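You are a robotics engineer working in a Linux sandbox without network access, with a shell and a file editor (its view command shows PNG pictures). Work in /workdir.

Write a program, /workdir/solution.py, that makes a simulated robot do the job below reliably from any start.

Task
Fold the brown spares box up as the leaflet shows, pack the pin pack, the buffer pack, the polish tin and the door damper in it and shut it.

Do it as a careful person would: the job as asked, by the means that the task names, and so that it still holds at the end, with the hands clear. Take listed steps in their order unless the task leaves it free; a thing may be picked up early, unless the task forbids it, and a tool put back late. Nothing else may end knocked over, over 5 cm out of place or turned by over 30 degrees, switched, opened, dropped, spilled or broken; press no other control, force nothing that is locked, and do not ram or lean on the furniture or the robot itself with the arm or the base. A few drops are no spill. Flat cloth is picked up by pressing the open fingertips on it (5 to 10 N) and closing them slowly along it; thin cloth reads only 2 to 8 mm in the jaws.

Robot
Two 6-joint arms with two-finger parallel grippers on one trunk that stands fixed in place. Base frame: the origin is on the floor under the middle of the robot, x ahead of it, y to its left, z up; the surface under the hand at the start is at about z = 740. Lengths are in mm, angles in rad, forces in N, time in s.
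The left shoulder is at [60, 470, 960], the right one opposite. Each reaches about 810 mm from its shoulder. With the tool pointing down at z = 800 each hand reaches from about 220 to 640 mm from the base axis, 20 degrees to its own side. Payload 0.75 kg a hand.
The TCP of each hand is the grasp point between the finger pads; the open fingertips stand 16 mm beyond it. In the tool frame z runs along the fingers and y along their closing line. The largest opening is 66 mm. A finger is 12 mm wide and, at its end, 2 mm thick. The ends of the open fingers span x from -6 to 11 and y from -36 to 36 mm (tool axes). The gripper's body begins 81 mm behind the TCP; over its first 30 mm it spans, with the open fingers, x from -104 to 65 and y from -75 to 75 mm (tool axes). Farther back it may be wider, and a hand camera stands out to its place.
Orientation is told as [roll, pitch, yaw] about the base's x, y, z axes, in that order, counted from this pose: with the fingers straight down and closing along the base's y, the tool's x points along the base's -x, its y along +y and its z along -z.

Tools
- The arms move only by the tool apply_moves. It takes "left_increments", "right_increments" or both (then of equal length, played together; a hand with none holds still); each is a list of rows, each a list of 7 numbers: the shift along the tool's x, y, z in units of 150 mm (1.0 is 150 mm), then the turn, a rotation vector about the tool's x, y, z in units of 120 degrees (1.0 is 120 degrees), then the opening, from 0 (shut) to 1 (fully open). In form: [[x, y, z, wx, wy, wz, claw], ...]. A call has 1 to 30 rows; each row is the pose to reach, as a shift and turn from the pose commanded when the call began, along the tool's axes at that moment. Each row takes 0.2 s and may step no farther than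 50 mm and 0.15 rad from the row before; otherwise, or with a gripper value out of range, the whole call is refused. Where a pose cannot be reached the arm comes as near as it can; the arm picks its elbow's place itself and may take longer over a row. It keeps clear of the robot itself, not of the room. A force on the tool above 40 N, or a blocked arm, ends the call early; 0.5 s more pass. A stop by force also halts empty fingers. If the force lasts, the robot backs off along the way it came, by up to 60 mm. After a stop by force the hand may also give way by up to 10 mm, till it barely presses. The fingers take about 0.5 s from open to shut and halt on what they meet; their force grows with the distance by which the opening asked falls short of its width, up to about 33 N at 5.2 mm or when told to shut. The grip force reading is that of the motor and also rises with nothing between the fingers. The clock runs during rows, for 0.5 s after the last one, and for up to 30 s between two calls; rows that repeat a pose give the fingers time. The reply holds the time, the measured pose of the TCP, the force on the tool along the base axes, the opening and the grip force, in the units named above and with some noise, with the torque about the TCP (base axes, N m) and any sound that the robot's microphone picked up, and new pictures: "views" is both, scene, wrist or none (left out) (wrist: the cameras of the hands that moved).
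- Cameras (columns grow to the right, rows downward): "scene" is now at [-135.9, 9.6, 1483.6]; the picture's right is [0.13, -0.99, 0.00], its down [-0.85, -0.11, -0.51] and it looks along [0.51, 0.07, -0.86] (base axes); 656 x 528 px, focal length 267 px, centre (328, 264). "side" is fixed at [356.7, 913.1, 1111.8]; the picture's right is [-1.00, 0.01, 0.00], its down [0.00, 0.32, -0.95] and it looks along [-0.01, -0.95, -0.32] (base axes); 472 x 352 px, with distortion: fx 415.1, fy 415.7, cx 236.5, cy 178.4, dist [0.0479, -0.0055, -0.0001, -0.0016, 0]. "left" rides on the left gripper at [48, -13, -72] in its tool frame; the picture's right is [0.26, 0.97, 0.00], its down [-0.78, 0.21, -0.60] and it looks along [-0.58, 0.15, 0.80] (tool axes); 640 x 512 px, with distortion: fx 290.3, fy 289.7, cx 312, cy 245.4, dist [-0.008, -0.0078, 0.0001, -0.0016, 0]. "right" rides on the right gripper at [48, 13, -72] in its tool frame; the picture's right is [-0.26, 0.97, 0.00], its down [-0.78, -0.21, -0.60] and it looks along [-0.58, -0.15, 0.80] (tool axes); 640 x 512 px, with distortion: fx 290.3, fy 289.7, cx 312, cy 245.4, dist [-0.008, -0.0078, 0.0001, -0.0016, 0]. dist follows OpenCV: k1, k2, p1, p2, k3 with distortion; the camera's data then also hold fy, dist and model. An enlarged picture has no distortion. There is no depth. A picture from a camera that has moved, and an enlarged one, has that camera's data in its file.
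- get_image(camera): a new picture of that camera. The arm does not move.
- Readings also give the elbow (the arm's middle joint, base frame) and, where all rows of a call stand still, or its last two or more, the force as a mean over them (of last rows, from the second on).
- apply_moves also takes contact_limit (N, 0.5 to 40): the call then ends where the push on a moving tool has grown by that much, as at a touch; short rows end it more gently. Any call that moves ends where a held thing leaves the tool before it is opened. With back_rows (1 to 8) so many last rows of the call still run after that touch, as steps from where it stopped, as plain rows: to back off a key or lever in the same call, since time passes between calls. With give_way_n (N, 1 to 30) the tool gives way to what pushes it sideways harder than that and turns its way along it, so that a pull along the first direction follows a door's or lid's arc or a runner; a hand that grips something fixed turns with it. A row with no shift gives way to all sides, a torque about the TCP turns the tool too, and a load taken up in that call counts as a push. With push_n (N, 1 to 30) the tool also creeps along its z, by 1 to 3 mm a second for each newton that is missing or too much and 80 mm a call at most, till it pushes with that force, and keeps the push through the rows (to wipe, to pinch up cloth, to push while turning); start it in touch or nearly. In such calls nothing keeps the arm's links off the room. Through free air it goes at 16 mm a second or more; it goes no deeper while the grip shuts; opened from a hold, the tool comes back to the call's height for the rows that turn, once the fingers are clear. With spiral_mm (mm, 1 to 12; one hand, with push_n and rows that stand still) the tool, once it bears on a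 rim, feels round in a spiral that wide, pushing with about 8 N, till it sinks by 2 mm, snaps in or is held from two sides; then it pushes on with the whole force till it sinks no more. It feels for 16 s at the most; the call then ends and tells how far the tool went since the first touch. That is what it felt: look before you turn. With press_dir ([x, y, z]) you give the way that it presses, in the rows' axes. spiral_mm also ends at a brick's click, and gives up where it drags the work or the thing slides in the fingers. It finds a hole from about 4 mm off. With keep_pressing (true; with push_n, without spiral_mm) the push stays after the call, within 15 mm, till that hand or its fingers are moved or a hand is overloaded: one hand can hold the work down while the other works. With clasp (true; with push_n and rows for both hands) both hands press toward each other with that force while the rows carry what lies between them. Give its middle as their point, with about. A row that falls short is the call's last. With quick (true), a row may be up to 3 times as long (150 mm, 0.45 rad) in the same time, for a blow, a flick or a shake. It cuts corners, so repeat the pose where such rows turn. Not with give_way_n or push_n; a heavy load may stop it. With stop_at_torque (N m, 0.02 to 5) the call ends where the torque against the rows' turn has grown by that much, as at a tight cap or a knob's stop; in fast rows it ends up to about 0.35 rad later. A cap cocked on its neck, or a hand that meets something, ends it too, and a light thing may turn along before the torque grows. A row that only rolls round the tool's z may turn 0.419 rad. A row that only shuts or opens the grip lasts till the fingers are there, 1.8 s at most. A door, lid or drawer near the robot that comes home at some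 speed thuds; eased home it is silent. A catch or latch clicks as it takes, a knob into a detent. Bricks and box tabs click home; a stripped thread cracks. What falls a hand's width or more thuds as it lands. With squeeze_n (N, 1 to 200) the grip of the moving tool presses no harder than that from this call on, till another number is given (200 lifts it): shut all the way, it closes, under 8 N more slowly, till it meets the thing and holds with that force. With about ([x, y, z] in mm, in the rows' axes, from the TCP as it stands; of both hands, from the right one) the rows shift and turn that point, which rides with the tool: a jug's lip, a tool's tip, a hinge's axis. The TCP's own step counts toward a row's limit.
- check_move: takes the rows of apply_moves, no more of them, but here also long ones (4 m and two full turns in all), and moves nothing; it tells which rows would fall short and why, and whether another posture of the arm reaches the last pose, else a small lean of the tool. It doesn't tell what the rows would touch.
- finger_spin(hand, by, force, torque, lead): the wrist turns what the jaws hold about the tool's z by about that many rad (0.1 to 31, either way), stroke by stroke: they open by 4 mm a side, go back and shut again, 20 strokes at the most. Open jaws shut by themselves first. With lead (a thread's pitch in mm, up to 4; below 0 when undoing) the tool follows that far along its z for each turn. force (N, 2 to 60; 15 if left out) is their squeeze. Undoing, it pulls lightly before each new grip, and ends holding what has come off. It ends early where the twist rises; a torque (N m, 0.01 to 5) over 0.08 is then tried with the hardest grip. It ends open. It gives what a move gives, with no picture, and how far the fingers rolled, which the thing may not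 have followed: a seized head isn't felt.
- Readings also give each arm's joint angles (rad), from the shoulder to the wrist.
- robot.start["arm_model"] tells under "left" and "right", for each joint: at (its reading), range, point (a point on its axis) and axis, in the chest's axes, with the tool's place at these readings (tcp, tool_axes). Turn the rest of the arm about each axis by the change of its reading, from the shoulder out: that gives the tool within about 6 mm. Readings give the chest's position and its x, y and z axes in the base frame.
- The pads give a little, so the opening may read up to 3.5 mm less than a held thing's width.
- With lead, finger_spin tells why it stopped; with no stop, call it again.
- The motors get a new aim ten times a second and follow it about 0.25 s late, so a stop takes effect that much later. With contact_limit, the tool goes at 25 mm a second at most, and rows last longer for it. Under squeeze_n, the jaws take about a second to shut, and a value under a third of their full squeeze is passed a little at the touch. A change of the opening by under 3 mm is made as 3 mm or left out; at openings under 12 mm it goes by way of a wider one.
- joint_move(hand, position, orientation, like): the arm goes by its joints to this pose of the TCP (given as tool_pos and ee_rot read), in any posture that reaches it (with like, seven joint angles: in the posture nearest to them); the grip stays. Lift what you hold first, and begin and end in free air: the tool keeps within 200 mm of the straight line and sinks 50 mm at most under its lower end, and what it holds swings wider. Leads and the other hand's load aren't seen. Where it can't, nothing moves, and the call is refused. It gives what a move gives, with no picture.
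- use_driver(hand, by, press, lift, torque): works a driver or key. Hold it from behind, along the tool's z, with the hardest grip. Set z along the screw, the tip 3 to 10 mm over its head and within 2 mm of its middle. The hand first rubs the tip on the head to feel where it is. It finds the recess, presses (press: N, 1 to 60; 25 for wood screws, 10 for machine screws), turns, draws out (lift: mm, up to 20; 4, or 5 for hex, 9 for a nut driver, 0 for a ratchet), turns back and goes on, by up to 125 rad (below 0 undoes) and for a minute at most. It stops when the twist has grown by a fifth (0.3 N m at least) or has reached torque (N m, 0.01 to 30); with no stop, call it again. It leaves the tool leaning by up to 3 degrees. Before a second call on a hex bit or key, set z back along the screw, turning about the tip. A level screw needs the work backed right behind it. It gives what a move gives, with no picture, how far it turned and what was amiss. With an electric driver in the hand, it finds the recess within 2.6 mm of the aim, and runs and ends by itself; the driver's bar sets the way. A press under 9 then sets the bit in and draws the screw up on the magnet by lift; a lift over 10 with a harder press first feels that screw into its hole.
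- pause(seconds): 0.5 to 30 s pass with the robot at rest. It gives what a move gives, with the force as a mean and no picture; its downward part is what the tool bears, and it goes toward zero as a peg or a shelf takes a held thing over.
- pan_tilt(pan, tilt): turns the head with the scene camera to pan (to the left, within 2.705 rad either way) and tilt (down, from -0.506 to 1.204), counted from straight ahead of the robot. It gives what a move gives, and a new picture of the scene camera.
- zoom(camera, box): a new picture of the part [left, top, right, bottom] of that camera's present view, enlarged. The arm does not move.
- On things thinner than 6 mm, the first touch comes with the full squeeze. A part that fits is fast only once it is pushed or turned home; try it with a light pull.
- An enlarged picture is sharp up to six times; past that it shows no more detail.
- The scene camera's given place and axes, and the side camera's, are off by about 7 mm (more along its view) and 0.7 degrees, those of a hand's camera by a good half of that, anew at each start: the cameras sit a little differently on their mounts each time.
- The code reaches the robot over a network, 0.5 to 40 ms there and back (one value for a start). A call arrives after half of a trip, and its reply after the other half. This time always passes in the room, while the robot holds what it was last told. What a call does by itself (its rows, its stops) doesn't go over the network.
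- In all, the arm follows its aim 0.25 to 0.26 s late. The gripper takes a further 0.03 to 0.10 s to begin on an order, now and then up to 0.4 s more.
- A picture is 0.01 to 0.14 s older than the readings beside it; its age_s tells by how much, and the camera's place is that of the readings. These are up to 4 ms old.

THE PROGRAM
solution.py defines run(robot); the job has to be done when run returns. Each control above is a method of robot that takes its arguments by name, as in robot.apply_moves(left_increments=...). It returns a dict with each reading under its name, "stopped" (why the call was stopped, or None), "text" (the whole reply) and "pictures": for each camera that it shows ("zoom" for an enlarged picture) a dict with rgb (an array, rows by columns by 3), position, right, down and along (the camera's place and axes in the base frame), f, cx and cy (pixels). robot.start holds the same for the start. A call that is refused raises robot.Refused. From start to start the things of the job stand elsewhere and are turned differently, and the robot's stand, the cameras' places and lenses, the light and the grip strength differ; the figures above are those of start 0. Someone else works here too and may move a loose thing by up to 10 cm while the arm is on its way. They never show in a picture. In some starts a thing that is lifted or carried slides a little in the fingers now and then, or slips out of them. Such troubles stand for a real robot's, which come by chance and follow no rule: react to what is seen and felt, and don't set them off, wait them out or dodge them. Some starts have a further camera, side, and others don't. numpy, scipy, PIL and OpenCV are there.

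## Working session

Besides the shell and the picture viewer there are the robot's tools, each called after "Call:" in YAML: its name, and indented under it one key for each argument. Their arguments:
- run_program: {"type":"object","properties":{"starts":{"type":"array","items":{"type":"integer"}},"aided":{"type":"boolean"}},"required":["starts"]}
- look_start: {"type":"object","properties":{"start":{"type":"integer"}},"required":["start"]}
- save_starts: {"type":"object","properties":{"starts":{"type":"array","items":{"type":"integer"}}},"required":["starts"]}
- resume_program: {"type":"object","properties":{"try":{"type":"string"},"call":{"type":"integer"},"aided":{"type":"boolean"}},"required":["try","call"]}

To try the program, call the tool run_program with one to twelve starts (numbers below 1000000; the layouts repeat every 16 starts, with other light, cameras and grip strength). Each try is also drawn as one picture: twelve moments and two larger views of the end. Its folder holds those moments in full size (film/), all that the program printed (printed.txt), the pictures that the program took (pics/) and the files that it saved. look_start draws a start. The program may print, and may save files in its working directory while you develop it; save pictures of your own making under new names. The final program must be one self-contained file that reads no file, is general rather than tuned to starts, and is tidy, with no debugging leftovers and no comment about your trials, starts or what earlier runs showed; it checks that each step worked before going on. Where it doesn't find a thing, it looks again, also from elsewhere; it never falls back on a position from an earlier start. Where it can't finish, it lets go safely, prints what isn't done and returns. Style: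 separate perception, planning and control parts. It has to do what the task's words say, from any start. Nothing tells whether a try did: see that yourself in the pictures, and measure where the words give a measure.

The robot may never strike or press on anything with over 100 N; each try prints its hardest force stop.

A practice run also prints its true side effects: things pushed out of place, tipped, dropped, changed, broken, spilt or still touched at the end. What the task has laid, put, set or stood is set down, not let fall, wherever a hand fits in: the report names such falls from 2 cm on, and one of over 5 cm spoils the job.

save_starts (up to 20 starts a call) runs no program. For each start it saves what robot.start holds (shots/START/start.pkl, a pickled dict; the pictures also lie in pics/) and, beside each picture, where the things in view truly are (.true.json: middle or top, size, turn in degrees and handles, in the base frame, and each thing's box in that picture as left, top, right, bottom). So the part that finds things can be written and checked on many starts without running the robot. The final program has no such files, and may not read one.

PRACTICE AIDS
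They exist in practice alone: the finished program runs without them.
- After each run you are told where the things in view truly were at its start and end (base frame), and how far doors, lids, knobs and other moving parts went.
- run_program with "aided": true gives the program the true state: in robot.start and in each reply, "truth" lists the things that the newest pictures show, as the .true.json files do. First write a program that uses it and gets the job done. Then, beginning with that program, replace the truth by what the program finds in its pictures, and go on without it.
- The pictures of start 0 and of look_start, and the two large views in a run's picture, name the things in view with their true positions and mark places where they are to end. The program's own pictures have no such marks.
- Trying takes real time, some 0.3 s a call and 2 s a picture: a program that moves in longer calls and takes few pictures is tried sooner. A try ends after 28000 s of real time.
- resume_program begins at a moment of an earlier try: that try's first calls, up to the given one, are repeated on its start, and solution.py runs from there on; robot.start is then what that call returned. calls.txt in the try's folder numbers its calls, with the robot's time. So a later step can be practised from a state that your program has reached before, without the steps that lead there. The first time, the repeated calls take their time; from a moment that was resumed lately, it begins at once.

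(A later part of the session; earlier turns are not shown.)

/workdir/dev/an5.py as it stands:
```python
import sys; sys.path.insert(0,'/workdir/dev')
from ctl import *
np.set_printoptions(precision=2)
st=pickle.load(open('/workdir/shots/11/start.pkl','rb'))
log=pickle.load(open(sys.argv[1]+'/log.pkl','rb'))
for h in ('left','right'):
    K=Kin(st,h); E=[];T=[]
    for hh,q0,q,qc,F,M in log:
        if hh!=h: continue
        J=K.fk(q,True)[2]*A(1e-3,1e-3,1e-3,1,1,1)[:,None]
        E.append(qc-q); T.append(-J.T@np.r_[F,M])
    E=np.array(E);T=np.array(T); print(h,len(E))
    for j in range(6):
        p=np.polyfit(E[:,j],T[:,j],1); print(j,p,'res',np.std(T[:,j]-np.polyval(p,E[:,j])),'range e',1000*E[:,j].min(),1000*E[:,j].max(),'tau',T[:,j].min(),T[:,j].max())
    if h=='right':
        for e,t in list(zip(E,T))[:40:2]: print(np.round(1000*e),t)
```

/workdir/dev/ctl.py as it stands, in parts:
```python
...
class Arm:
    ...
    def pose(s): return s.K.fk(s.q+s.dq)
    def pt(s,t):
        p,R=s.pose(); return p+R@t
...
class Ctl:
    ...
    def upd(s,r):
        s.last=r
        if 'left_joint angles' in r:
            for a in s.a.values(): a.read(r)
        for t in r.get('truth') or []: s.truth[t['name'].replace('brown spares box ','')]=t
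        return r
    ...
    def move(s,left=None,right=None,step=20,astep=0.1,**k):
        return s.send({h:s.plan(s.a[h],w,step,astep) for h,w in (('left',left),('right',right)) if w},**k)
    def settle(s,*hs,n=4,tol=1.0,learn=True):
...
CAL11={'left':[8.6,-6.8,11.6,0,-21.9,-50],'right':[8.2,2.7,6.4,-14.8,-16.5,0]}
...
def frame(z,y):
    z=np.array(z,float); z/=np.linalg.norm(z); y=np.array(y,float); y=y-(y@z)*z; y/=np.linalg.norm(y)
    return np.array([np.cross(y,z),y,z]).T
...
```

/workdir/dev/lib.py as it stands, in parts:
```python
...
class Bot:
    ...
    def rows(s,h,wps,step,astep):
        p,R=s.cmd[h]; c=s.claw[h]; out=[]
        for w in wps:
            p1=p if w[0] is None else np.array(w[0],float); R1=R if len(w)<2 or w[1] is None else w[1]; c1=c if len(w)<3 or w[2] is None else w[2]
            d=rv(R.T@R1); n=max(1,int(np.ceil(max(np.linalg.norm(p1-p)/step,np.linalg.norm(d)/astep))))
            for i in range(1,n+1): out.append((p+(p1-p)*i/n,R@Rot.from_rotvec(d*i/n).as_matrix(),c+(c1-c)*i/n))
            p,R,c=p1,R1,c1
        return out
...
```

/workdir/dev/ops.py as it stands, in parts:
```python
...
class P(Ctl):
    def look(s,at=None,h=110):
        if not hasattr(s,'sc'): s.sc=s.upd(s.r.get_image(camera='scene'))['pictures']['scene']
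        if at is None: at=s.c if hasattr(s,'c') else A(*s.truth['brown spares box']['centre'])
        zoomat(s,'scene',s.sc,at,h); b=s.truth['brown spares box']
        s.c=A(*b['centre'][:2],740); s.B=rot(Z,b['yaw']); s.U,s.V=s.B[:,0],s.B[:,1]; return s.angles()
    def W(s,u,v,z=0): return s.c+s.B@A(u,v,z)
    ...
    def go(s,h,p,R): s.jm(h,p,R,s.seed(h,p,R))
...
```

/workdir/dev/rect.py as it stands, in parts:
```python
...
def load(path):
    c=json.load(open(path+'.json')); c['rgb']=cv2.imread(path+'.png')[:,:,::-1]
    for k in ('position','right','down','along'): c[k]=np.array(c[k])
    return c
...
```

Call:
resume_program:
  try: "019_start11"
  call: 33
  aided: true

```text
start 11: the program ran to its end; ended at 93 s after 60 calls; force stops 0; side effects: none; picture: runs/020_start11/film.png
truly, at the start (base frame, mm): brown spares box middle [359.0, 10.0, 741.0], turned 178.0 degrees; pin pack middle [294.0, 256.0, 750.0], turned 78.0 degrees; brown spares box inside top [359.0, 9.0, 743.0], turned 178.0 degrees; buffer pack middle [474.0, 258.0, 749.0], turned 151.0 degrees; polish tin middle [575.0, 207.0, 749.0], turned -77.0 degrees; door damper middle [378.0, 284.0, 748.0], turned -62.0 degrees; brown spares box back wall middle [356.0, -97.0, 741.0], turned to -0.0 degrees (shut 90.0, open 0.0); brown spares box right side middle [237.0, 14.0, 741.0], turned to 0.0 degrees (shut 90.0, open 0.0); brown spares box front wall middle [362.0, 118.0, 741.0], turned to -0.0 degrees (shut 90.0, open 0.0); brown spares box left side middle [481.0, 7.0, 741.0], turned to 0.0 degrees (shut 90.0, open 0.0); brown spares box right back ear middle [234.0, -93.0, 741.0], turned to 0.0 degrees (shut 90.0, open 0.0); brown spares box wall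 top middle [363.0, 146.0, 741.0], turned to -0.0 degrees (shut 90.0, open 0.0); brown spares box left back ear middle [478.0, -100.0, 741.0], turned to 0.0 degrees (shut 90.0, open 0.0); brown spares box right front ear middle [240.0, 121.0, 741.0], turned to -0.0 degrees (shut 90.0, open 0.0); brown spares box left front ear middle [484.0, 114.0, 741.0], turned to -0.0 degrees (shut 90.0, open 0.0); brown spares box inner wall middle [363.0, 175.0, 741.0], turned to -0.0 degrees (shut 90.0, open 0.0)
truly, at the end (base frame, mm): brown spares box middle [335.0, -64.0, 742.0], turned 176.0 degrees; pin pack middle [294.0, 256.0, 750.0], turned 78.0 degrees; brown spares box inside top [335.0, -66.0, 743.0], turned 176.0 degrees; buffer pack middle [474.0, 258.0, 749.0], turned 151.0 degrees; polish tin middle [575.0, 207.0, 749.0], turned -77.0 degrees; door damper middle [378.0, 284.0, 748.0], turned -62.0 degrees; brown spares box left side middle [457.0, -73.0, 743.0], turned to 3.8 degrees (shut 90.0, open 0.0); brown spares box left back ear middle [448.0, -180.0, 743.0], turned to 0.0 degrees (shut 90.0, open 0.0); brown spares box left front ear middle [465.0, 34.0, 743.0], turned to -0.0 degrees (shut 90.0, open 0.0); brown spares box right side middle [213.0, -55.0, 742.0], turned to 0.4 degrees (shut 90.0, open 0.0); brown spares box back wall middle [327.0, -171.0, 742.0], turned to 0.0 degrees (shut 90.0, open 0.0); brown spares box front wall middle [343.0, 43.0, 742.0], turned to 0.1 degrees (shut 90.0, open 0.0); brown spares box right front ear middle [221.0, 52.0, 742.0], turned to 0.0 degrees (shut 90.0, open 0.0); brown spares box right back ear middle [205.0, -161.0, 742.0], turned to 0.0 degrees (shut 90.0, open 0.0); brown spares box wall top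 middle [345.0, 72.0, 742.0], turned to -0.0 degrees (shut 90.0, open 0.0); brown spares box inner wall middle [347.0, 100.0, 742.0], turned to -0.0 degrees (shut 90.0, open 0.0)
truly, parts that move: brown spares box back wall turns from 90 (shut) to 0 (open) degrees: -0 at the start, -0 to 0.1 on the way, 0 at the end; brown spares box right side turns from 90 (shut) to 0 (open) degrees: 0 at the start, 0 to 0.4 on the way, 0.4 at the end; brown spares box front wall turns from 90 (shut) to 0 (open) degrees: -0 at the start, -0 to 0.1 on the way, 0.1 at the end; brown spares box left side turns from 90 (shut) to 0 (open) degrees: 0 at the start, 0 to 17.9 on the way, 3.8 at the end; brown spares box right back ear turns from 90 (shut) to 0 (open) degrees: 0 at the start, 0 to 0 on the way, 0 at the end; brown spares box wall top turns from 90 (shut) to 0 (open) degrees: -0 at the start, -0 to -0 on the way, -0 at the end; brown spares box left back ear turns from 90 (shut) to 0 (open) degrees: 0 at the start, 0 to 0 on the way, 0 at the end; brown spares box right front ear turns from 90 (shut) to 0 (open) degrees: -0 at the start, -0 to -0 on the way, 0 at the end
lat 0
down 0.0 d,z,t [54.7 -1.7  0.3] [4.7 4.5 9.8] [341. -61.] 179.0
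in 0.0 d,z,t [50.5 -2.7  1.5] [ 3.3 -5.   2.1] [341. -61.] 179.0
0 2.3 d,z,t [47.9 -0.6 -2.9] [11.7  6.7 -3.4] [339. -63.] 178.0
5 6.0 d,z,t [45.9  3.  -6.4] [14.9  5.4 -2.9] [337. -64.] 177.0
10 9.8 d,z,t [43.9  7.2 -8.9] [14.9  4.1 -4.4] [336. -65.] 177.0
20 17.9 d,z,t [ 41.6  15.3 -12.2] [14.6  2.4 -4.4] [334. -66.] 176.0
32 3.8 d,z,t [21.6 19.5  2.4] [ 5.4  6.2 -2.3] [334. -66.] 176.0
off 3.8 d,z,t [62.4  7.5 -0.5] [-7.2 -6.9  1.2] [334. -66.] 176.0
100 3.8 d,z,t [-6.9 38.6  0.3] [ 4.9  5.5 -1. ] [335. -66.] 176.0
flat 3.8 d,z,t [-40.3   1.4  -1.8] [-2.6 -3.4  2.9] [335. -66.] 176.0
back 3.8 d,z,t [-0.6 38.9 -0.7] [-4.7 -4.1  1.2] [335. -66.] 176.0
end 3.8 d,z,t [ 15.7 153.4   2.5] [-0.9  0.8 -1.5] [335. -66.] 176.0
```

```bash
cd /workdir; sed -i "s/    if h=='right':/    if 1:/; s/\[:40:2\]/[:14]/" dev/an5.py; python3 dev/an5.py runs/016_start11 | grep '^\['; python3 - <<'EOF'
import pickle
st=pickle.load(open('/workdir/shots/11/start.pkl','rb')); print(st['arm_model']['right']); print(st['text'][-700:])
EOF
```

```text
[  2.  -7. -14. -12.  -9.  15.] [ 0.55  0.53 -0.83 -0.   -0.83 -0.04]
[  1. -60.  -9.   8.  -3. -11.] [-0.11 -1.66 -0.79 -0.06 -0.21 -0.  ]
[ -5. -59.   2.  10.   7.  -9.] [-0.   -0.19  1.47  0.1   1.15  0.03]
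[ -5. -56.  -2.   9.   7.  -6.] [-0.96 -0.69  1.01 -0.06  1.    0.02]
[  1.  -5. -12.  -7.  -5.   8.] [ 0.26 -0.25 -1.33 -0.   -0.86  0.03]
[  4.   2.  -5.  -5. -11.   8.] [ 1.07  2.56  0.14  0.13 -0.67 -0.04]
[ -1.  25.   4.  10.  22. -10.] [-0.2  11.85  7.74  0.43  2.62 -0.05]
[ 2. 45. 18.  4. 22.  2.] [ 0.14 13.12  8.23  0.51  2.84 -0.03]
[ 1. 65. 25.  7. 25. -1.] [-0.13 19.24 12.43  0.74  4.22 -0.05]
[ 2. 60. 20.  2. 20.  4.] [ 0.26 16.29  9.16  0.66  2.59  0.02]
[ 1. 70. 26.  2. 23.  4.] [-0.14 19.96 11.74  0.7   3.56 -0.03]
[ 1. 60. 23. -3. 18. 11.] [-0.03 16.64  9.01  0.61  2.52  0.02]
[ -2.  -8.  15.   1. -19.  -3.] [ 0.09  1.05  0.53  0.05 -0.11  0.01]
[ -2. -53.  11.   5. -11.  -3.] [ 0.12 -0.25  1.43 -0.05  1.11 -0.02]
[ -2. -51.  -1.   5.  -8.  -1.] [ 0.01 -0.82 -0.41  0.02  0.09 -0.01]
[-1. -1.  3.  3. -9. -1.] [ 0.03  1.05  0.73 -0.01  0.06  0.  ]
[ 4. -6.  6.  3. -7. -3.] [-0.19  0.66  0.2  -0.05 -0.1   0.03]
[ 2. -3.  1.  1. -6. -3.] [ 0.26  0.81  0.35  0.11 -0.13 -0.  ]
[ 2.  3.  2.  1. -0. -3.] [0.36 6.52 3.68 0.12 0.35 0.03]
[  1. -17.  -8.   1.  -2.  -3.] [ 0.39  0.94 -0.16  0.22 -0.4  -0.02]
[-0. -9. -2. -2.  0. -3.] [-0.13  3.6   2.14  0.01  0.28  0.04]
[ 8. -5.  7.  1.  8. -1.] [1.36 4.99 4.1  0.46 1.29 0.01]
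[11. -6.  8.  9.  9. -1.] [1.7  5.49 4.36 0.63 1.5  0.02]
[ 13. -11.   9.   5.   1.  -3.] [ 1.16  2.73  2.31  0.39  0.89 -0.05]
[16. -1. 13. 12.  9. -1.] [2.44 6.62 7.49 0.78 3.24 0.05]
[ 13. -41.   9.  10.   2.   9.] [1.98 0.85 4.27 0.72 2.81 0.09]
{'at': [1.00514, 0.77266, 0.0, 0.68958, 0.0014, 1.69297, 1.00147], 'range': [[-3.05433, 3.05433], [-1.81514, 1.22173], [0.0, 0.0], [0.03491, 3.10669], [-3.05433, 3.05433], [-1.8326, 2.19911], [-3.05433, 3.05433]], 'point': [[60.0, -470.0, -48.0], [60.0, -470.0, 0.0], [60.0, -470.0, 0.0], [195.1, -257.2, 173.2], [301.6, -89.3, 194.9], [354.9, -5.4, 205.8], [354.0, -6.5, 101.0]], 'axis': [[0.0, 0.0, 1.0], [-0.8443, 0.5359, 0.0], [0.0, 0.0, 0.0], [-0.8443, 0.5359, 0.0], [0.5328, 0.8393, 0.1084], [-0.8443, 0.5358, 0.0014], [-0.0085, -0.0108, -0.9999]], 'slides': [False, False, False, False, False, False, False], 'tcp': [353.3, -7.6, 6.0], 'tool_axes': [[-1.0, -0.0031, 0.0077], [-0.0031, 0.9999, -0.0107], [-0.0077, -0.0108, -0.9999]]}
t_tool_pos: [314.4, 334.4, 1073.4]
left_ee_rot: [0.005, 0.007, -0.002]
left_wrist_force: [-0.1, -0.3, -0.2]
left_moment: [-0.04, -0.01, 0.02]
left_width: 66.0
left_grip_force: 0.0
left_joint angles: [0.49, -0.229, 0.0, 1.773, 0.0, 1.606, 0.489]
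left_elbow: [50.8, 474.9, 1266.1]
right_tool_pos: [353.4, -7.8, 965.9]
right_ee_rot: [-0.011, 0.007, 0.004]
right_wrist_force: [-0.5, -0.3, 0.2]
right_moment: [-0.02, -0.02, 0.01]
right_width: 66.0
right_grip_force: 0.0
right_joint angles: [1.005, 0.773, 0.0, 0.689, 0.002, 1.693, 1.002]
right_elbow: [195.0, -257.2, 1132.9]
chest position: [0.2, -0.1, 960.0]
chest axes: [[1.0, 0.0, 0.0], [0.0, 1.0, 0.0], [0.0, 0.0, 1.0]]
head pan, tilt: [-0.056, 1.044]
```

```bash
cd /workdir; cat >> dev/ops.py <<'EOF'
    def raw(s,h,rows,**k):
        r=s.upd(s.r.apply_moves(**{h+'_increments':[[*map(float,np.array(p)/150),*map(float,np.array(w)/120),float(c/66)] for p,w,c in rows]},**k))
        s.a[h].claw=rows[-1][2]
        if r['stopped']: print('STOPPED',r['stopped'])
        return r
    def pinchroll(s,h,name,Hh,n,L,ysign,lean=3.3,sq=(6,13),F=22,steps=(3,7,10,10,10)):
        a=s.a[h]; t=np.cross(Z,n); y=n*np.sign(n@ysign); so=np.sign(y@n)
        tip=lambda w: A(2,so*w/2,16); R=frame(-Z-n*np.tan(np.radians(lean)),y)
        at=lambda d,z: (Hh+n*d+Z*z-R@tip(66),R,66)
        def ang(tag):
            g=s.look(Hh,30).get(name); p=a.pt(tip(a.w))-Hh; q=a.pt(tip(-a.w))-Hh
            print(tag,g,'out',A(p@n,p[2],p@t),'in',A(q@n,q[2]),a.F,'M %.2f'%(a.M@t),a.w,a.g,s.c[:2],s.truth['brown spares box']['yaw']); return g
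        s.go(h,at(L+4,110)[0],R); s.move(**{h:[at(L+4,12)]}); s.settle(h); s.move(**{h:[at(L+4,0)]},step=4)
        O=A(0,0,0)
        s.raw(h,[(O,O,66)]*10,push_n=F); ang('down')
        s.raw(h,[(O,O,0)]*6,squeeze_n=sq[0]); ang('shut')
        for i,d in enumerate(steps):
            Rc=a.pose()[1]; w=Rc.T@np.cross(n,Z); m=max(4,int(d))
            s.raw(h,[(O,w*d*(j+1)/m,0) for j in range(m)],push_n=F,press_dir=[float(v) for v in Rc.T@-Z],about=[float(v) for v in tip(-a.w)],squeeze_n=sq[0 if i==0 else 1]); g=ang(d)
            if a.w<35: break
        Rc=a.pose()[1]
        s.raw(h,[(O,O,66)]*3+[(Rc.T@(Z*d+n*.2*d),O,66) for d in (15,30,50,80,110)],squeeze_n=200); ang('up')
        s.go(h,at(L+4,130)[0],R)
EOF
cat > solution.py <<'EOF'
import sys; sys.path.insert(0,'/workdir/dev')
from ops import *
def run(robot):
    b=P(robot,CAL11); b.look()
    b.pinchroll('right','left side',b.W(-96.5,30),-b.U,51,X)
    b.pinchroll('right','left lid wing',b.W(-92.3,225),-b.U,42.7,X)
    b.pinchroll('right','lid flap',b.W(0,285.4),b.V,42.6,Y)
EOF
```

```text
(no output)
```

Call:
resume_program:
  try: "019_start11"
  call: 33
  aided: true

```text
start 11: the program ran to its end; ended at 104 s after 58 calls; force stops 2, the hardest at 43 N; side effects: none; picture: runs/021_start11/film.png
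truly, at the start (base frame, mm): brown spares box middle [359.0, 10.0, 741.0], turned 178.0 degrees; pin pack middle [294.0, 256.0, 750.0], turned 78.0 degrees; brown spares box inside top [359.0, 9.0, 743.0], turned 178.0 degrees; buffer pack middle [474.0, 258.0, 749.0], turned 151.0 degrees; polish tin middle [575.0, 207.0, 749.0], turned -77.0 degrees; door damper middle [378.0, 284.0, 748.0], turned -62.0 degrees; brown spares box back wall middle [356.0, -97.0, 741.0], turned to -0.0 degrees (shut 90.0, open 0.0); brown spares box right side middle [237.0, 14.0, 741.0], turned to 0.0 degrees (shut 90.0, open 0.0); brown spares box front wall middle [362.0, 118.0, 741.0], turned to -0.0 degrees (shut 90.0, open 0.0); brown spares box left side middle [481.0, 7.0, 741.0], turned to 0.0 degrees (shut 90.0, open 0.0); brown spares box right back ear middle [234.0, -93.0, 741.0], turned to 0.0 degrees (shut 90.0, open 0.0); brown spares box wall top middle [363.0, 146.0, 741.0], turned to -0.0 degrees (shut 90.0, open 0.0); brown spares box left back ear middle [478.0, -100.0, 741.0], turned to 0.0 degrees (shut 90.0, open 0.0); brown spares box right front ear middle [240.0, 121.0, 741.0], turned to -0.0 degrees (shut 90.0, open 0.0); brown spares box left front ear middle [484.0, 114.0, 741.0], turned to -0.0 degrees (shut 90.0, open 0.0); brown spares box inner wall middle [363.0, 175.0, 741.0], turned to -0.0 degrees (shut 90.0, open 0.0)
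truly, at the end (base frame, mm): brown spares box middle [345.0, -23.0, 742.0], turned 178.0 degrees; pin pack middle [294.0, 256.0, 750.0], turned 78.0 degrees; brown spares box inside top [345.0, -25.0, 743.0], turned 178.0 degrees; buffer pack middle [474.0, 258.0, 749.0], turned 151.0 degrees; polish tin middle [575.0, 207.0, 749.0], turned -77.0 degrees; door damper middle [378.0, 284.0, 748.0], turned -62.0 degrees; brown spares box lid flap middle [337.0, -330.0, 742.0], turned to -0.0 degrees (shut 90.0, open 0.0); brown spares box lid middle [339.0, -232.0, 742.0], turned to 0.0 degrees (shut 90.0, open 0.0); brown spares box right lid wing middle [228.0, -233.0, 742.0], turned to 0.0 degrees (shut 90.0, open 0.0); brown spares box left lid wing middle [451.0, -239.0, 742.0], turned to 0.2 degrees (shut 90.0, open 0.0); brown spares box back wall middle [342.0, -130.0, 741.0], turned to 0.0 degrees (shut 90.0, open 0.0); brown spares box right back ear middle [220.0, -127.0, 742.0], turned to 0.0 degrees (shut 90.0, open 0.0); brown spares box left back ear middle [464.0, -133.0, 742.0], turned to 0.0 degrees (shut 90.0, open 0.0); brown spares box inner wall middle [350.0, 141.0, 742.0], turned to 0.0 degrees (shut 90.0, open 0.0); brown spares box wall top middle [349.0, 113.0, 741.0], turned to 0.0 degrees (shut 90.0, open 0.0); brown spares box right side middle [223.0, -20.0, 742.0], turned to 0.0 degrees (shut 90.0, open 0.0)
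truly, parts that move: brown spares box back wall turns from 90 (shut) to 0 (open) degrees: -0 at the start, -0.1 to -0 on the way, 0 at the end; brown spares box right side turns from 90 (shut) to 0 (open) degrees: 0 at the start, 0 to 0 on the way, 0 at the end; brown spares box front wall turns from 90 (shut) to 0 (open) degrees: -0 at the start, -0 to 0.1 on the way, -0 at the end; brown spares box left side turns from 90 (shut) to 0 (open) degrees: 0 at the start, 0 to 11 on the way, 0.1 at the end; brown spares box right back ear turns from 90 (shut) to 0 (open) degrees: 0 at the start, 0 to 0 on the way, 0 at the end; brown spares box wall top turns from 90 (shut) to 0 (open) degrees: -0 at the start, -0 to -0 on the way, 0 at the end; brown spares box left back ear turns from 90 (shut) to 0 (open) degrees: 0 at the start, 0 to 0 on the way, 0 at the end; brown spares box right front ear turns from 90 (shut) to 0 (open) degrees: -0 at the start, -0 to -0 on the way, -0 at the end
down 0.0 out [54.6 -2.3  0.7] in [-8.9  1.3] [-14.4 -15.9  24.9] M -0.42 63.6 0.2 [340. -59.] 179.0
shut 0.2 out [52.3 -2.3  5.3] in [-3.   0.2] [-1.6 -4.9 22.9] M 0.87 55.4 7.0 [343. -57.] 179.0
3 3.1 out [53.1  0.6  5.5] in [-2.3  0.6] [-2.  -4.5 24.3] M 0.95 55.4 6.8 [343. -57.] 179.0
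7 11.0 out [52.4  7.3  6. ] in [-2.2  0.4] [-3.  -4.4 23.3] M 1.02 55.0 12.0 [343. -57.] 179.0
10 0.1 out [30.9  8.  10. ] in [6.9 0.6] [-5.1 -4.1 15.2] M 0.23 25.1 0.5 [352. -52.] 179.0
up 0.1 out [67.1 81.   1.7] in [ 3.7 64.2] [ 0.2 -0.3 -2.8] M -0.11 65.6 0.2 [338. -55.] 179.0
down 0.0 out [46.9 -2.6 -1.1] in [-17.    0.6] [-7.9 -4.6 19.5] M -0.72 64.0 0.1 [338. -55.] 179.0
shut 0.0 out [45.  -2.5 -0.8] in [-14.7   0.5] [-3.7 -2.4 16.9] M 0.45 59.8 6.5 [339. -56.] 180.0
3 3.5 out [44.7 -0.3 -0.5] in [-15.1   0.1] [-4.4 -3.9 27.4] M 1.19 59.8 6.6 [339. -56.] 180.0
7 0.1 out [34.3  6.3  2.1] in [-5.7  1.3] [-4.4  1.  12.1] M 0.37 40.3 2.1 [344. -55.] -180.0
10 0.2 out [14.2  0.7  4.3] in [14.2  0.7] [-3.5  0.4 10.2] M 0.07 0.0 26.1 [359. -54.] -178.0
up 0.2 out [61.7 94.3 -0.8] in [-2.1 77.5] [-0.1 -0.2 -3.2] M -0.09 66.0 0.1 [344. -52.] 178.0
STOPPED stopped in row 4 (right hand): the force on the tool passed its limit at 43 N (the readings are from after the stop); the commanded pose is now the measured one
down 0.1 out [44.5 -1.5  0.6] in [-21.4   2.6] [-0.6  1.5  6.4] M -0.28 66.0 0.0 [344. -52.] 178.0
shut -0.0 out [13.   1.3 -1.2] in [13.   1.3] [ 0.4  0.1 -1.4] M 0.01 0.0 25.7 [345. -22.] 178.0
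STOPPED stopped in row 4 (right hand): the force on the tool passed its limit at 40 N (the readings are from after the stop); the commanded pose is now the measured one
3 -0.0 out [10.9  1.6  2.2] in [10.9  1.6] [1.9 0.  0. ] M -0.03 0.0 0.5 [345. -22.] 178.0
up -0.0 out [ 68.4 100.7  -4.1] in [  2.4 102.2] [-0.2  0.9 -3.8] M 0.07 66.0 0.1 [345. -23.] 178.0
```

```bash
cd /workdir; ls; ls dev runs; wc -l dev/*.py
```

```text
dev
pics
runs
shots
solution.py
start0
dev:
__pycache__
an1.py
an2.py
an3.py
an4.py
an5.py
ctl.py
kin.py
lib.py
model.py
mont.py
ops.py
p.sh
rect.py
rect2.py

runs:
002_start0
003_start0
004_start11
005_start11
006_start11
007_start11
007_start4
008_start11
009_start11
009_start4
010_start11
011_start11
012_start11
013_start11
014_start11
015_start11
016_start11
017_start11
018_start11
019_start11
020_start11
021_start11
   15 dev/an1.py
   36 dev/an2.py
   28 dev/an3.py
   19 dev/an4.py
   16 dev/an5.py
  121 dev/ctl.py
   30 dev/kin.py
   79 dev/lib.py
   91 dev/model.py
   16 dev/mont.py
   87 dev/ops.py
   27 dev/rect.py
   15 dev/rect2.py
  580 total
```

```bash
cd /workdir; cat dev/kin.py dev/ctl.py
```

```text
import numpy as np
from scipy.spatial.transform import Rotation as Rot
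def axrot(a,t):
    x,y,z=a; c,s=np.cos(t),np.sin(t); C=1-c
    return np.array([[c+x*x*C,x*y*C-z*s,x*z*C+y*s],[y*x*C+z*s,c+y*y*C,y*z*C-x*s],[z*x*C-y*s,z*y*C+x*s,c+z*z*C]])
def rv(R): return Rot.from_matrix(R).as_rotvec()
IDX=[0,1,3,4,5,6]
class Kin:
    def __init__(s,start,h):
        m=start['arm_model'][h]; C=np.array([0,0,960.])
        s.q0=np.array(m['at'])[IDX]; s.lim=np.array(m['range'])[IDX]
        s.P=np.array(m['point'])[IDX]+C; s.Ax=np.array(m['axis'])[IDX]; s.Ax/=np.linalg.norm(s.Ax,axis=1)[:,None]
        s.p0=np.array(m['tcp'])+C; s.R0=Rot.from_matrix(np.array(m['tool_axes']).T).as_matrix()
    def fk(s,q,full=False):
        R=np.eye(3);t=np.zeros(3);P=[];Ax=[]
        for i in range(6):
            P.append(R@s.P[i]+t);Ax.append(R@s.Ax[i])
            Q=axrot(s.Ax[i],q[i]-s.q0[i]); t=t+R@(s.P[i]-Q@s.P[i]); R=R@Q
        p=R@s.p0+t
        if full:
            P=np.array(P);Ax=np.array(Ax)
            return p,R@s.R0,np.vstack([np.cross(Ax,p-P).T,Ax.T]),P
        return p,R@s.R0
    def ik(s,p,R,q):
        q=np.array(q,float)
        for i in range(60):
            a,Q,J,_=s.fk(q,True); e=np.r_[p-a,200*rv(R@Q.T)]; J=J*np.array([1,1,1,200,200,200])[:,None]
            if np.abs(e).max()<0.01: break
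            d=np.linalg.solve(J.T@J+4*np.eye(6),J.T@e); q+=d*min(1,0.4/np.abs(d).max())
        return q,np.abs(e).max()
import numpy as np, pickle
from lib import *
from kin import *
class Arm:
    def __init__(s,start,h,dq=None):
        s.h=h; s.K=Kin(start,h); s.dq=np.zeros(6) if dq is None else np.array(dq)/1000
        s.read(start); s.qc=s.q.copy(); s.claw=min(66,start[h+'_width']); s.goal=s.pose()
    def read(s,r):
        h=s.h; q=np.array(r[h+'_joint angles'])[IDX]
        s.q=q; s.F=np.array(r[h+'_wrist_force']); s.w=r[h+'_width']; s.g=r[h+'_grip_force']
        s.M=np.array(r[h+'_moment'])
    def band(s,q):
        p,R,J,P=s.K.fk(q,True); Ax=J[3:].T
        ms=[(1,(P[1]+P[2])/2,0.8),(2,(P[2]+P[3])/2,0.4),(3,(P[3]+P[4])/2,0.25),(4,P[5],0.1),(5,p+R@A(-15,0,-110),0.6)]
        g=[sum(Ax[j]@np.cross((c-P[j])/1000,[0,0,-9.81*w]) for k,c,w in ms if k>=j) for j in (1,2)]
        return A(-3,-9-5.7*g[0],-3-3.3*g[1],-2,-6,-5)/1000, A(3,-3,0,4,5,4)/1000
    @property
    def lo(s): return s.band(s.q)[0]
    @property
    def hi(s): return s.band(s.q)[1]
    def J(s):
        return s.K.fk(s.q+s.dq,True)[2]*A(1e-3,1e-3,1e-3,1,1,1)[:,None]
    def tau(s): return -s.J().T@np.r_[s.F,s.M]
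    def pose(s): return s.K.fk(s.q+s.dq)
    def pt(s,t):
        p,R=s.pose(); return p+R@t
    def joints(s,p,R,seed=None):
        q,e=s.K.ik(p,R,(s.q if seed is None else seed)+s.dq)
        if e>1: print('IK fails',s.h,p,e)
        return q-s.dq
class Ctl:
    def __init__(s,robot,cal={}):
        st=dict(robot.start)
        if 'arm_model' not in st: st['arm_model']=pickle.load(open('/workdir/shots/11/start.pkl','rb'))['arm_model']
        s.r=robot; s.a={h:Arm(st,h,cal.get(h)) for h in ('left','right')}; s.L=s.a['left']; s.R=s.a['right']
        s.truth={}; s.log=[]; s.upd(robot.start)
    def upd(s,r):
        s.last=r
        if 'left_joint angles' in r:
            for a in s.a.values(): a.read(r)
        for t in r.get('truth') or []: s.truth[t['name'].replace('brown spares box ','')]=t
        return r
    angles=Bot.angles
    def jm(s,h,p,R,seed=None):
        a=s.a[h]; q=a.joints(p,R,A(0.7,0.33,1.72,0,0.89,0) if seed is None else seed); p1,R1=a.K.fk(q)
        s.upd(s.r.joint_move(hand=h,position=[float(v) for v in p1],orientation=[float(v) for v in R2rpy(R1)],like=[*map(float,q[:2]),0,*map(float,q[2:])]))
        a.qc=q; a.goal=(p,R)
    def plan(s,a,wps,step,astep,extra=None):
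        p,R=a.goal; c=a.claw; rows=[]; qp=a.q.copy(); qc=a.qc.copy(); qd=qp
        for w in wps:
            p1=p if w[0] is None else np.array(w[0],float); R1=R if len(w)<2 or w[1] is None else w[1]; c1=c if len(w)<3 or w[2] is None else w[2]
            d=rv(R.T@R1); n=max(1,int(np.ceil(max(np.linalg.norm(p1-p)/step,np.linalg.norm(d)/astep))))
            for i in range(1,n+1):
                qd=a.joints(p+(p1-p)*i/n,R@Rot.from_rotvec(d*i/n).as_matrix(),qd)
                e=qd-qp; mv=np.abs(e)>A(1,1,1.5,3,3,4)/1000
                lo,hi=a.band(qd); new=np.where(mv,qd+np.where(e>0,hi,lo),qc)
                if mv[1] and abs(new[1]-qc[1]-e[1])>0.015:
                    pre=qc.copy(); pre[1]=new[1]-e[1]; rows.append((pre,rows[-1][1] if rows else c))
                qc=new; qp=np.where(mv,qd,qp); rows.append((qc,c+(c1-c)*i/n))
            p,R,c=p1,R1,c1
        a.goal=(p,R)
        return rows
    def send(s,P,hold=0,**k):
        for h in P:
            a=s.a[h]; out=[]; q0,c0=a.qc,a.claw
            for q,c in P[h]:
                (p,R),(p1,R1)=a.K.fk(q0),a.K.fk(q); n=int(np.ceil(max(np.linalg.norm(p1-p)/46,np.linalg.norm(rv(R.T@R1))/0.14,1e-3)))
                out+=[(q0+(q-q0)*i/n,c0+(c-c0)*i/n) for i in range(1,n+1)]; q0,c0=q,c
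            P[h]=out
        n=max(len(v) for v in P.values())+hold
        for v in P.values(): v+=[v[-1]]*(n-len(v))
        for i in range(0,n,30):
            arg={}
            for h,v in P.items():
                a=s.a[h]; p,R=a.K.fk(a.qc); rows=[]
                for q,c in v[i:i+30]:
                    p1,R1=a.K.fk(q); rows.append([*map(float,R.T@(p1-p)/150),*map(float,rv(R.T@R1)/np.radians(120)),float(np.clip(c/66,0,1))])
                arg[h+'_increments']=rows
            kk=dict(k)
            if i+30<n: kk.pop('views',None)
            q0={h:s.a[h].q for h in P}
            r=s.upd(s.r.apply_moves(**arg,**kk))
            for h,v in P.items():
                a=s.a[h]; a.qc,a.claw=v[min(n,i+30)-1]
                s.log.append((h,q0[h],a.q,a.qc,a.F,r[h+'_moment']))
            if r['stopped']:
                print('STOPPED',r['stopped'])
                for h in P: a=s.a[h]; a.qc=a.q.copy(); a.goal=a.pose()
                break
        return r
    def move(s,left=None,right=None,step=20,astep=0.1,**k):
        return s.send({h:s.plan(s.a[h],w,step,astep) for h,w in (('left',left),('right',right)) if w},**k)
    def settle(s,*hs,n=4,tol=1.0,learn=True):
        for i in range(n):
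            P={}
            for h in hs:
                a=s.a[h]; e=a.joints(*a.goal)-a.q
                if np.linalg.norm(a.pt(A(0,0,16))-a.goal[0]-a.goal[1]@A(0,0,16))<tol: continue
                mv=np.abs(e)>A(1,1,1.5,3,3,6)/1000; now=a.qc-a.q
                off=np.where(e>0,np.maximum(a.hi,now),np.minimum(a.lo,now))
                P[h]=[(np.where(mv,a.q+off+e,a.qc),a.claw)]
            if not P: break
            s.send(P)
    def press(s,h,F,tip=A(0,0,16),n=6):
        a=s.a[h]
        for i in range(n):
            p,R=a.pose(); want=a.J().T@np.r_[F,np.cross(R@tip/1000,F)]
            d=(want-a.tau())/KP*A(.5,.8,.6,.3,.5,0)
            s.send({h:[(a.qc+np.clip(d,-0.02,0.02),a.claw)]},hold=2)
            if abs(a.F[2]+F[2])<1.5 and np.linalg.norm(a.F[:2]+F[:2])<2.5: break
        a.goal=a.pose()
    def show(s,h,tag=''):
        a=s.a[h]; p,R=a.pose(); q,Q=a.goal
        print(f"{tag} {h[0]} err {p-q} rot {np.degrees(rv(R@Q.T))} e {np.round(1000*(a.qc-a.q))} F {a.F} w {a.w}")
CAL11={'left':[8.6,-6.8,11.6,0,-21.9,-50],'right':[8.2,2.7,6.4,-14.8,-16.5,0]}
KP=A(170,165,150,120,100,30)
def frame(z,y):
    z=np.array(z,float); z/=np.linalg.norm(z); y=np.array(y,float); y=y-(y@z)*z; y/=np.linalg.norm(y)
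    return np.array([np.cross(y,z),y,z]).T
def tilted(d,deg):
    d=np.array(d,float); d[2]=0; d/=np.linalg.norm(d); t=np.radians(deg); return d*np.sin(t)-Z*np.cos(t)
```

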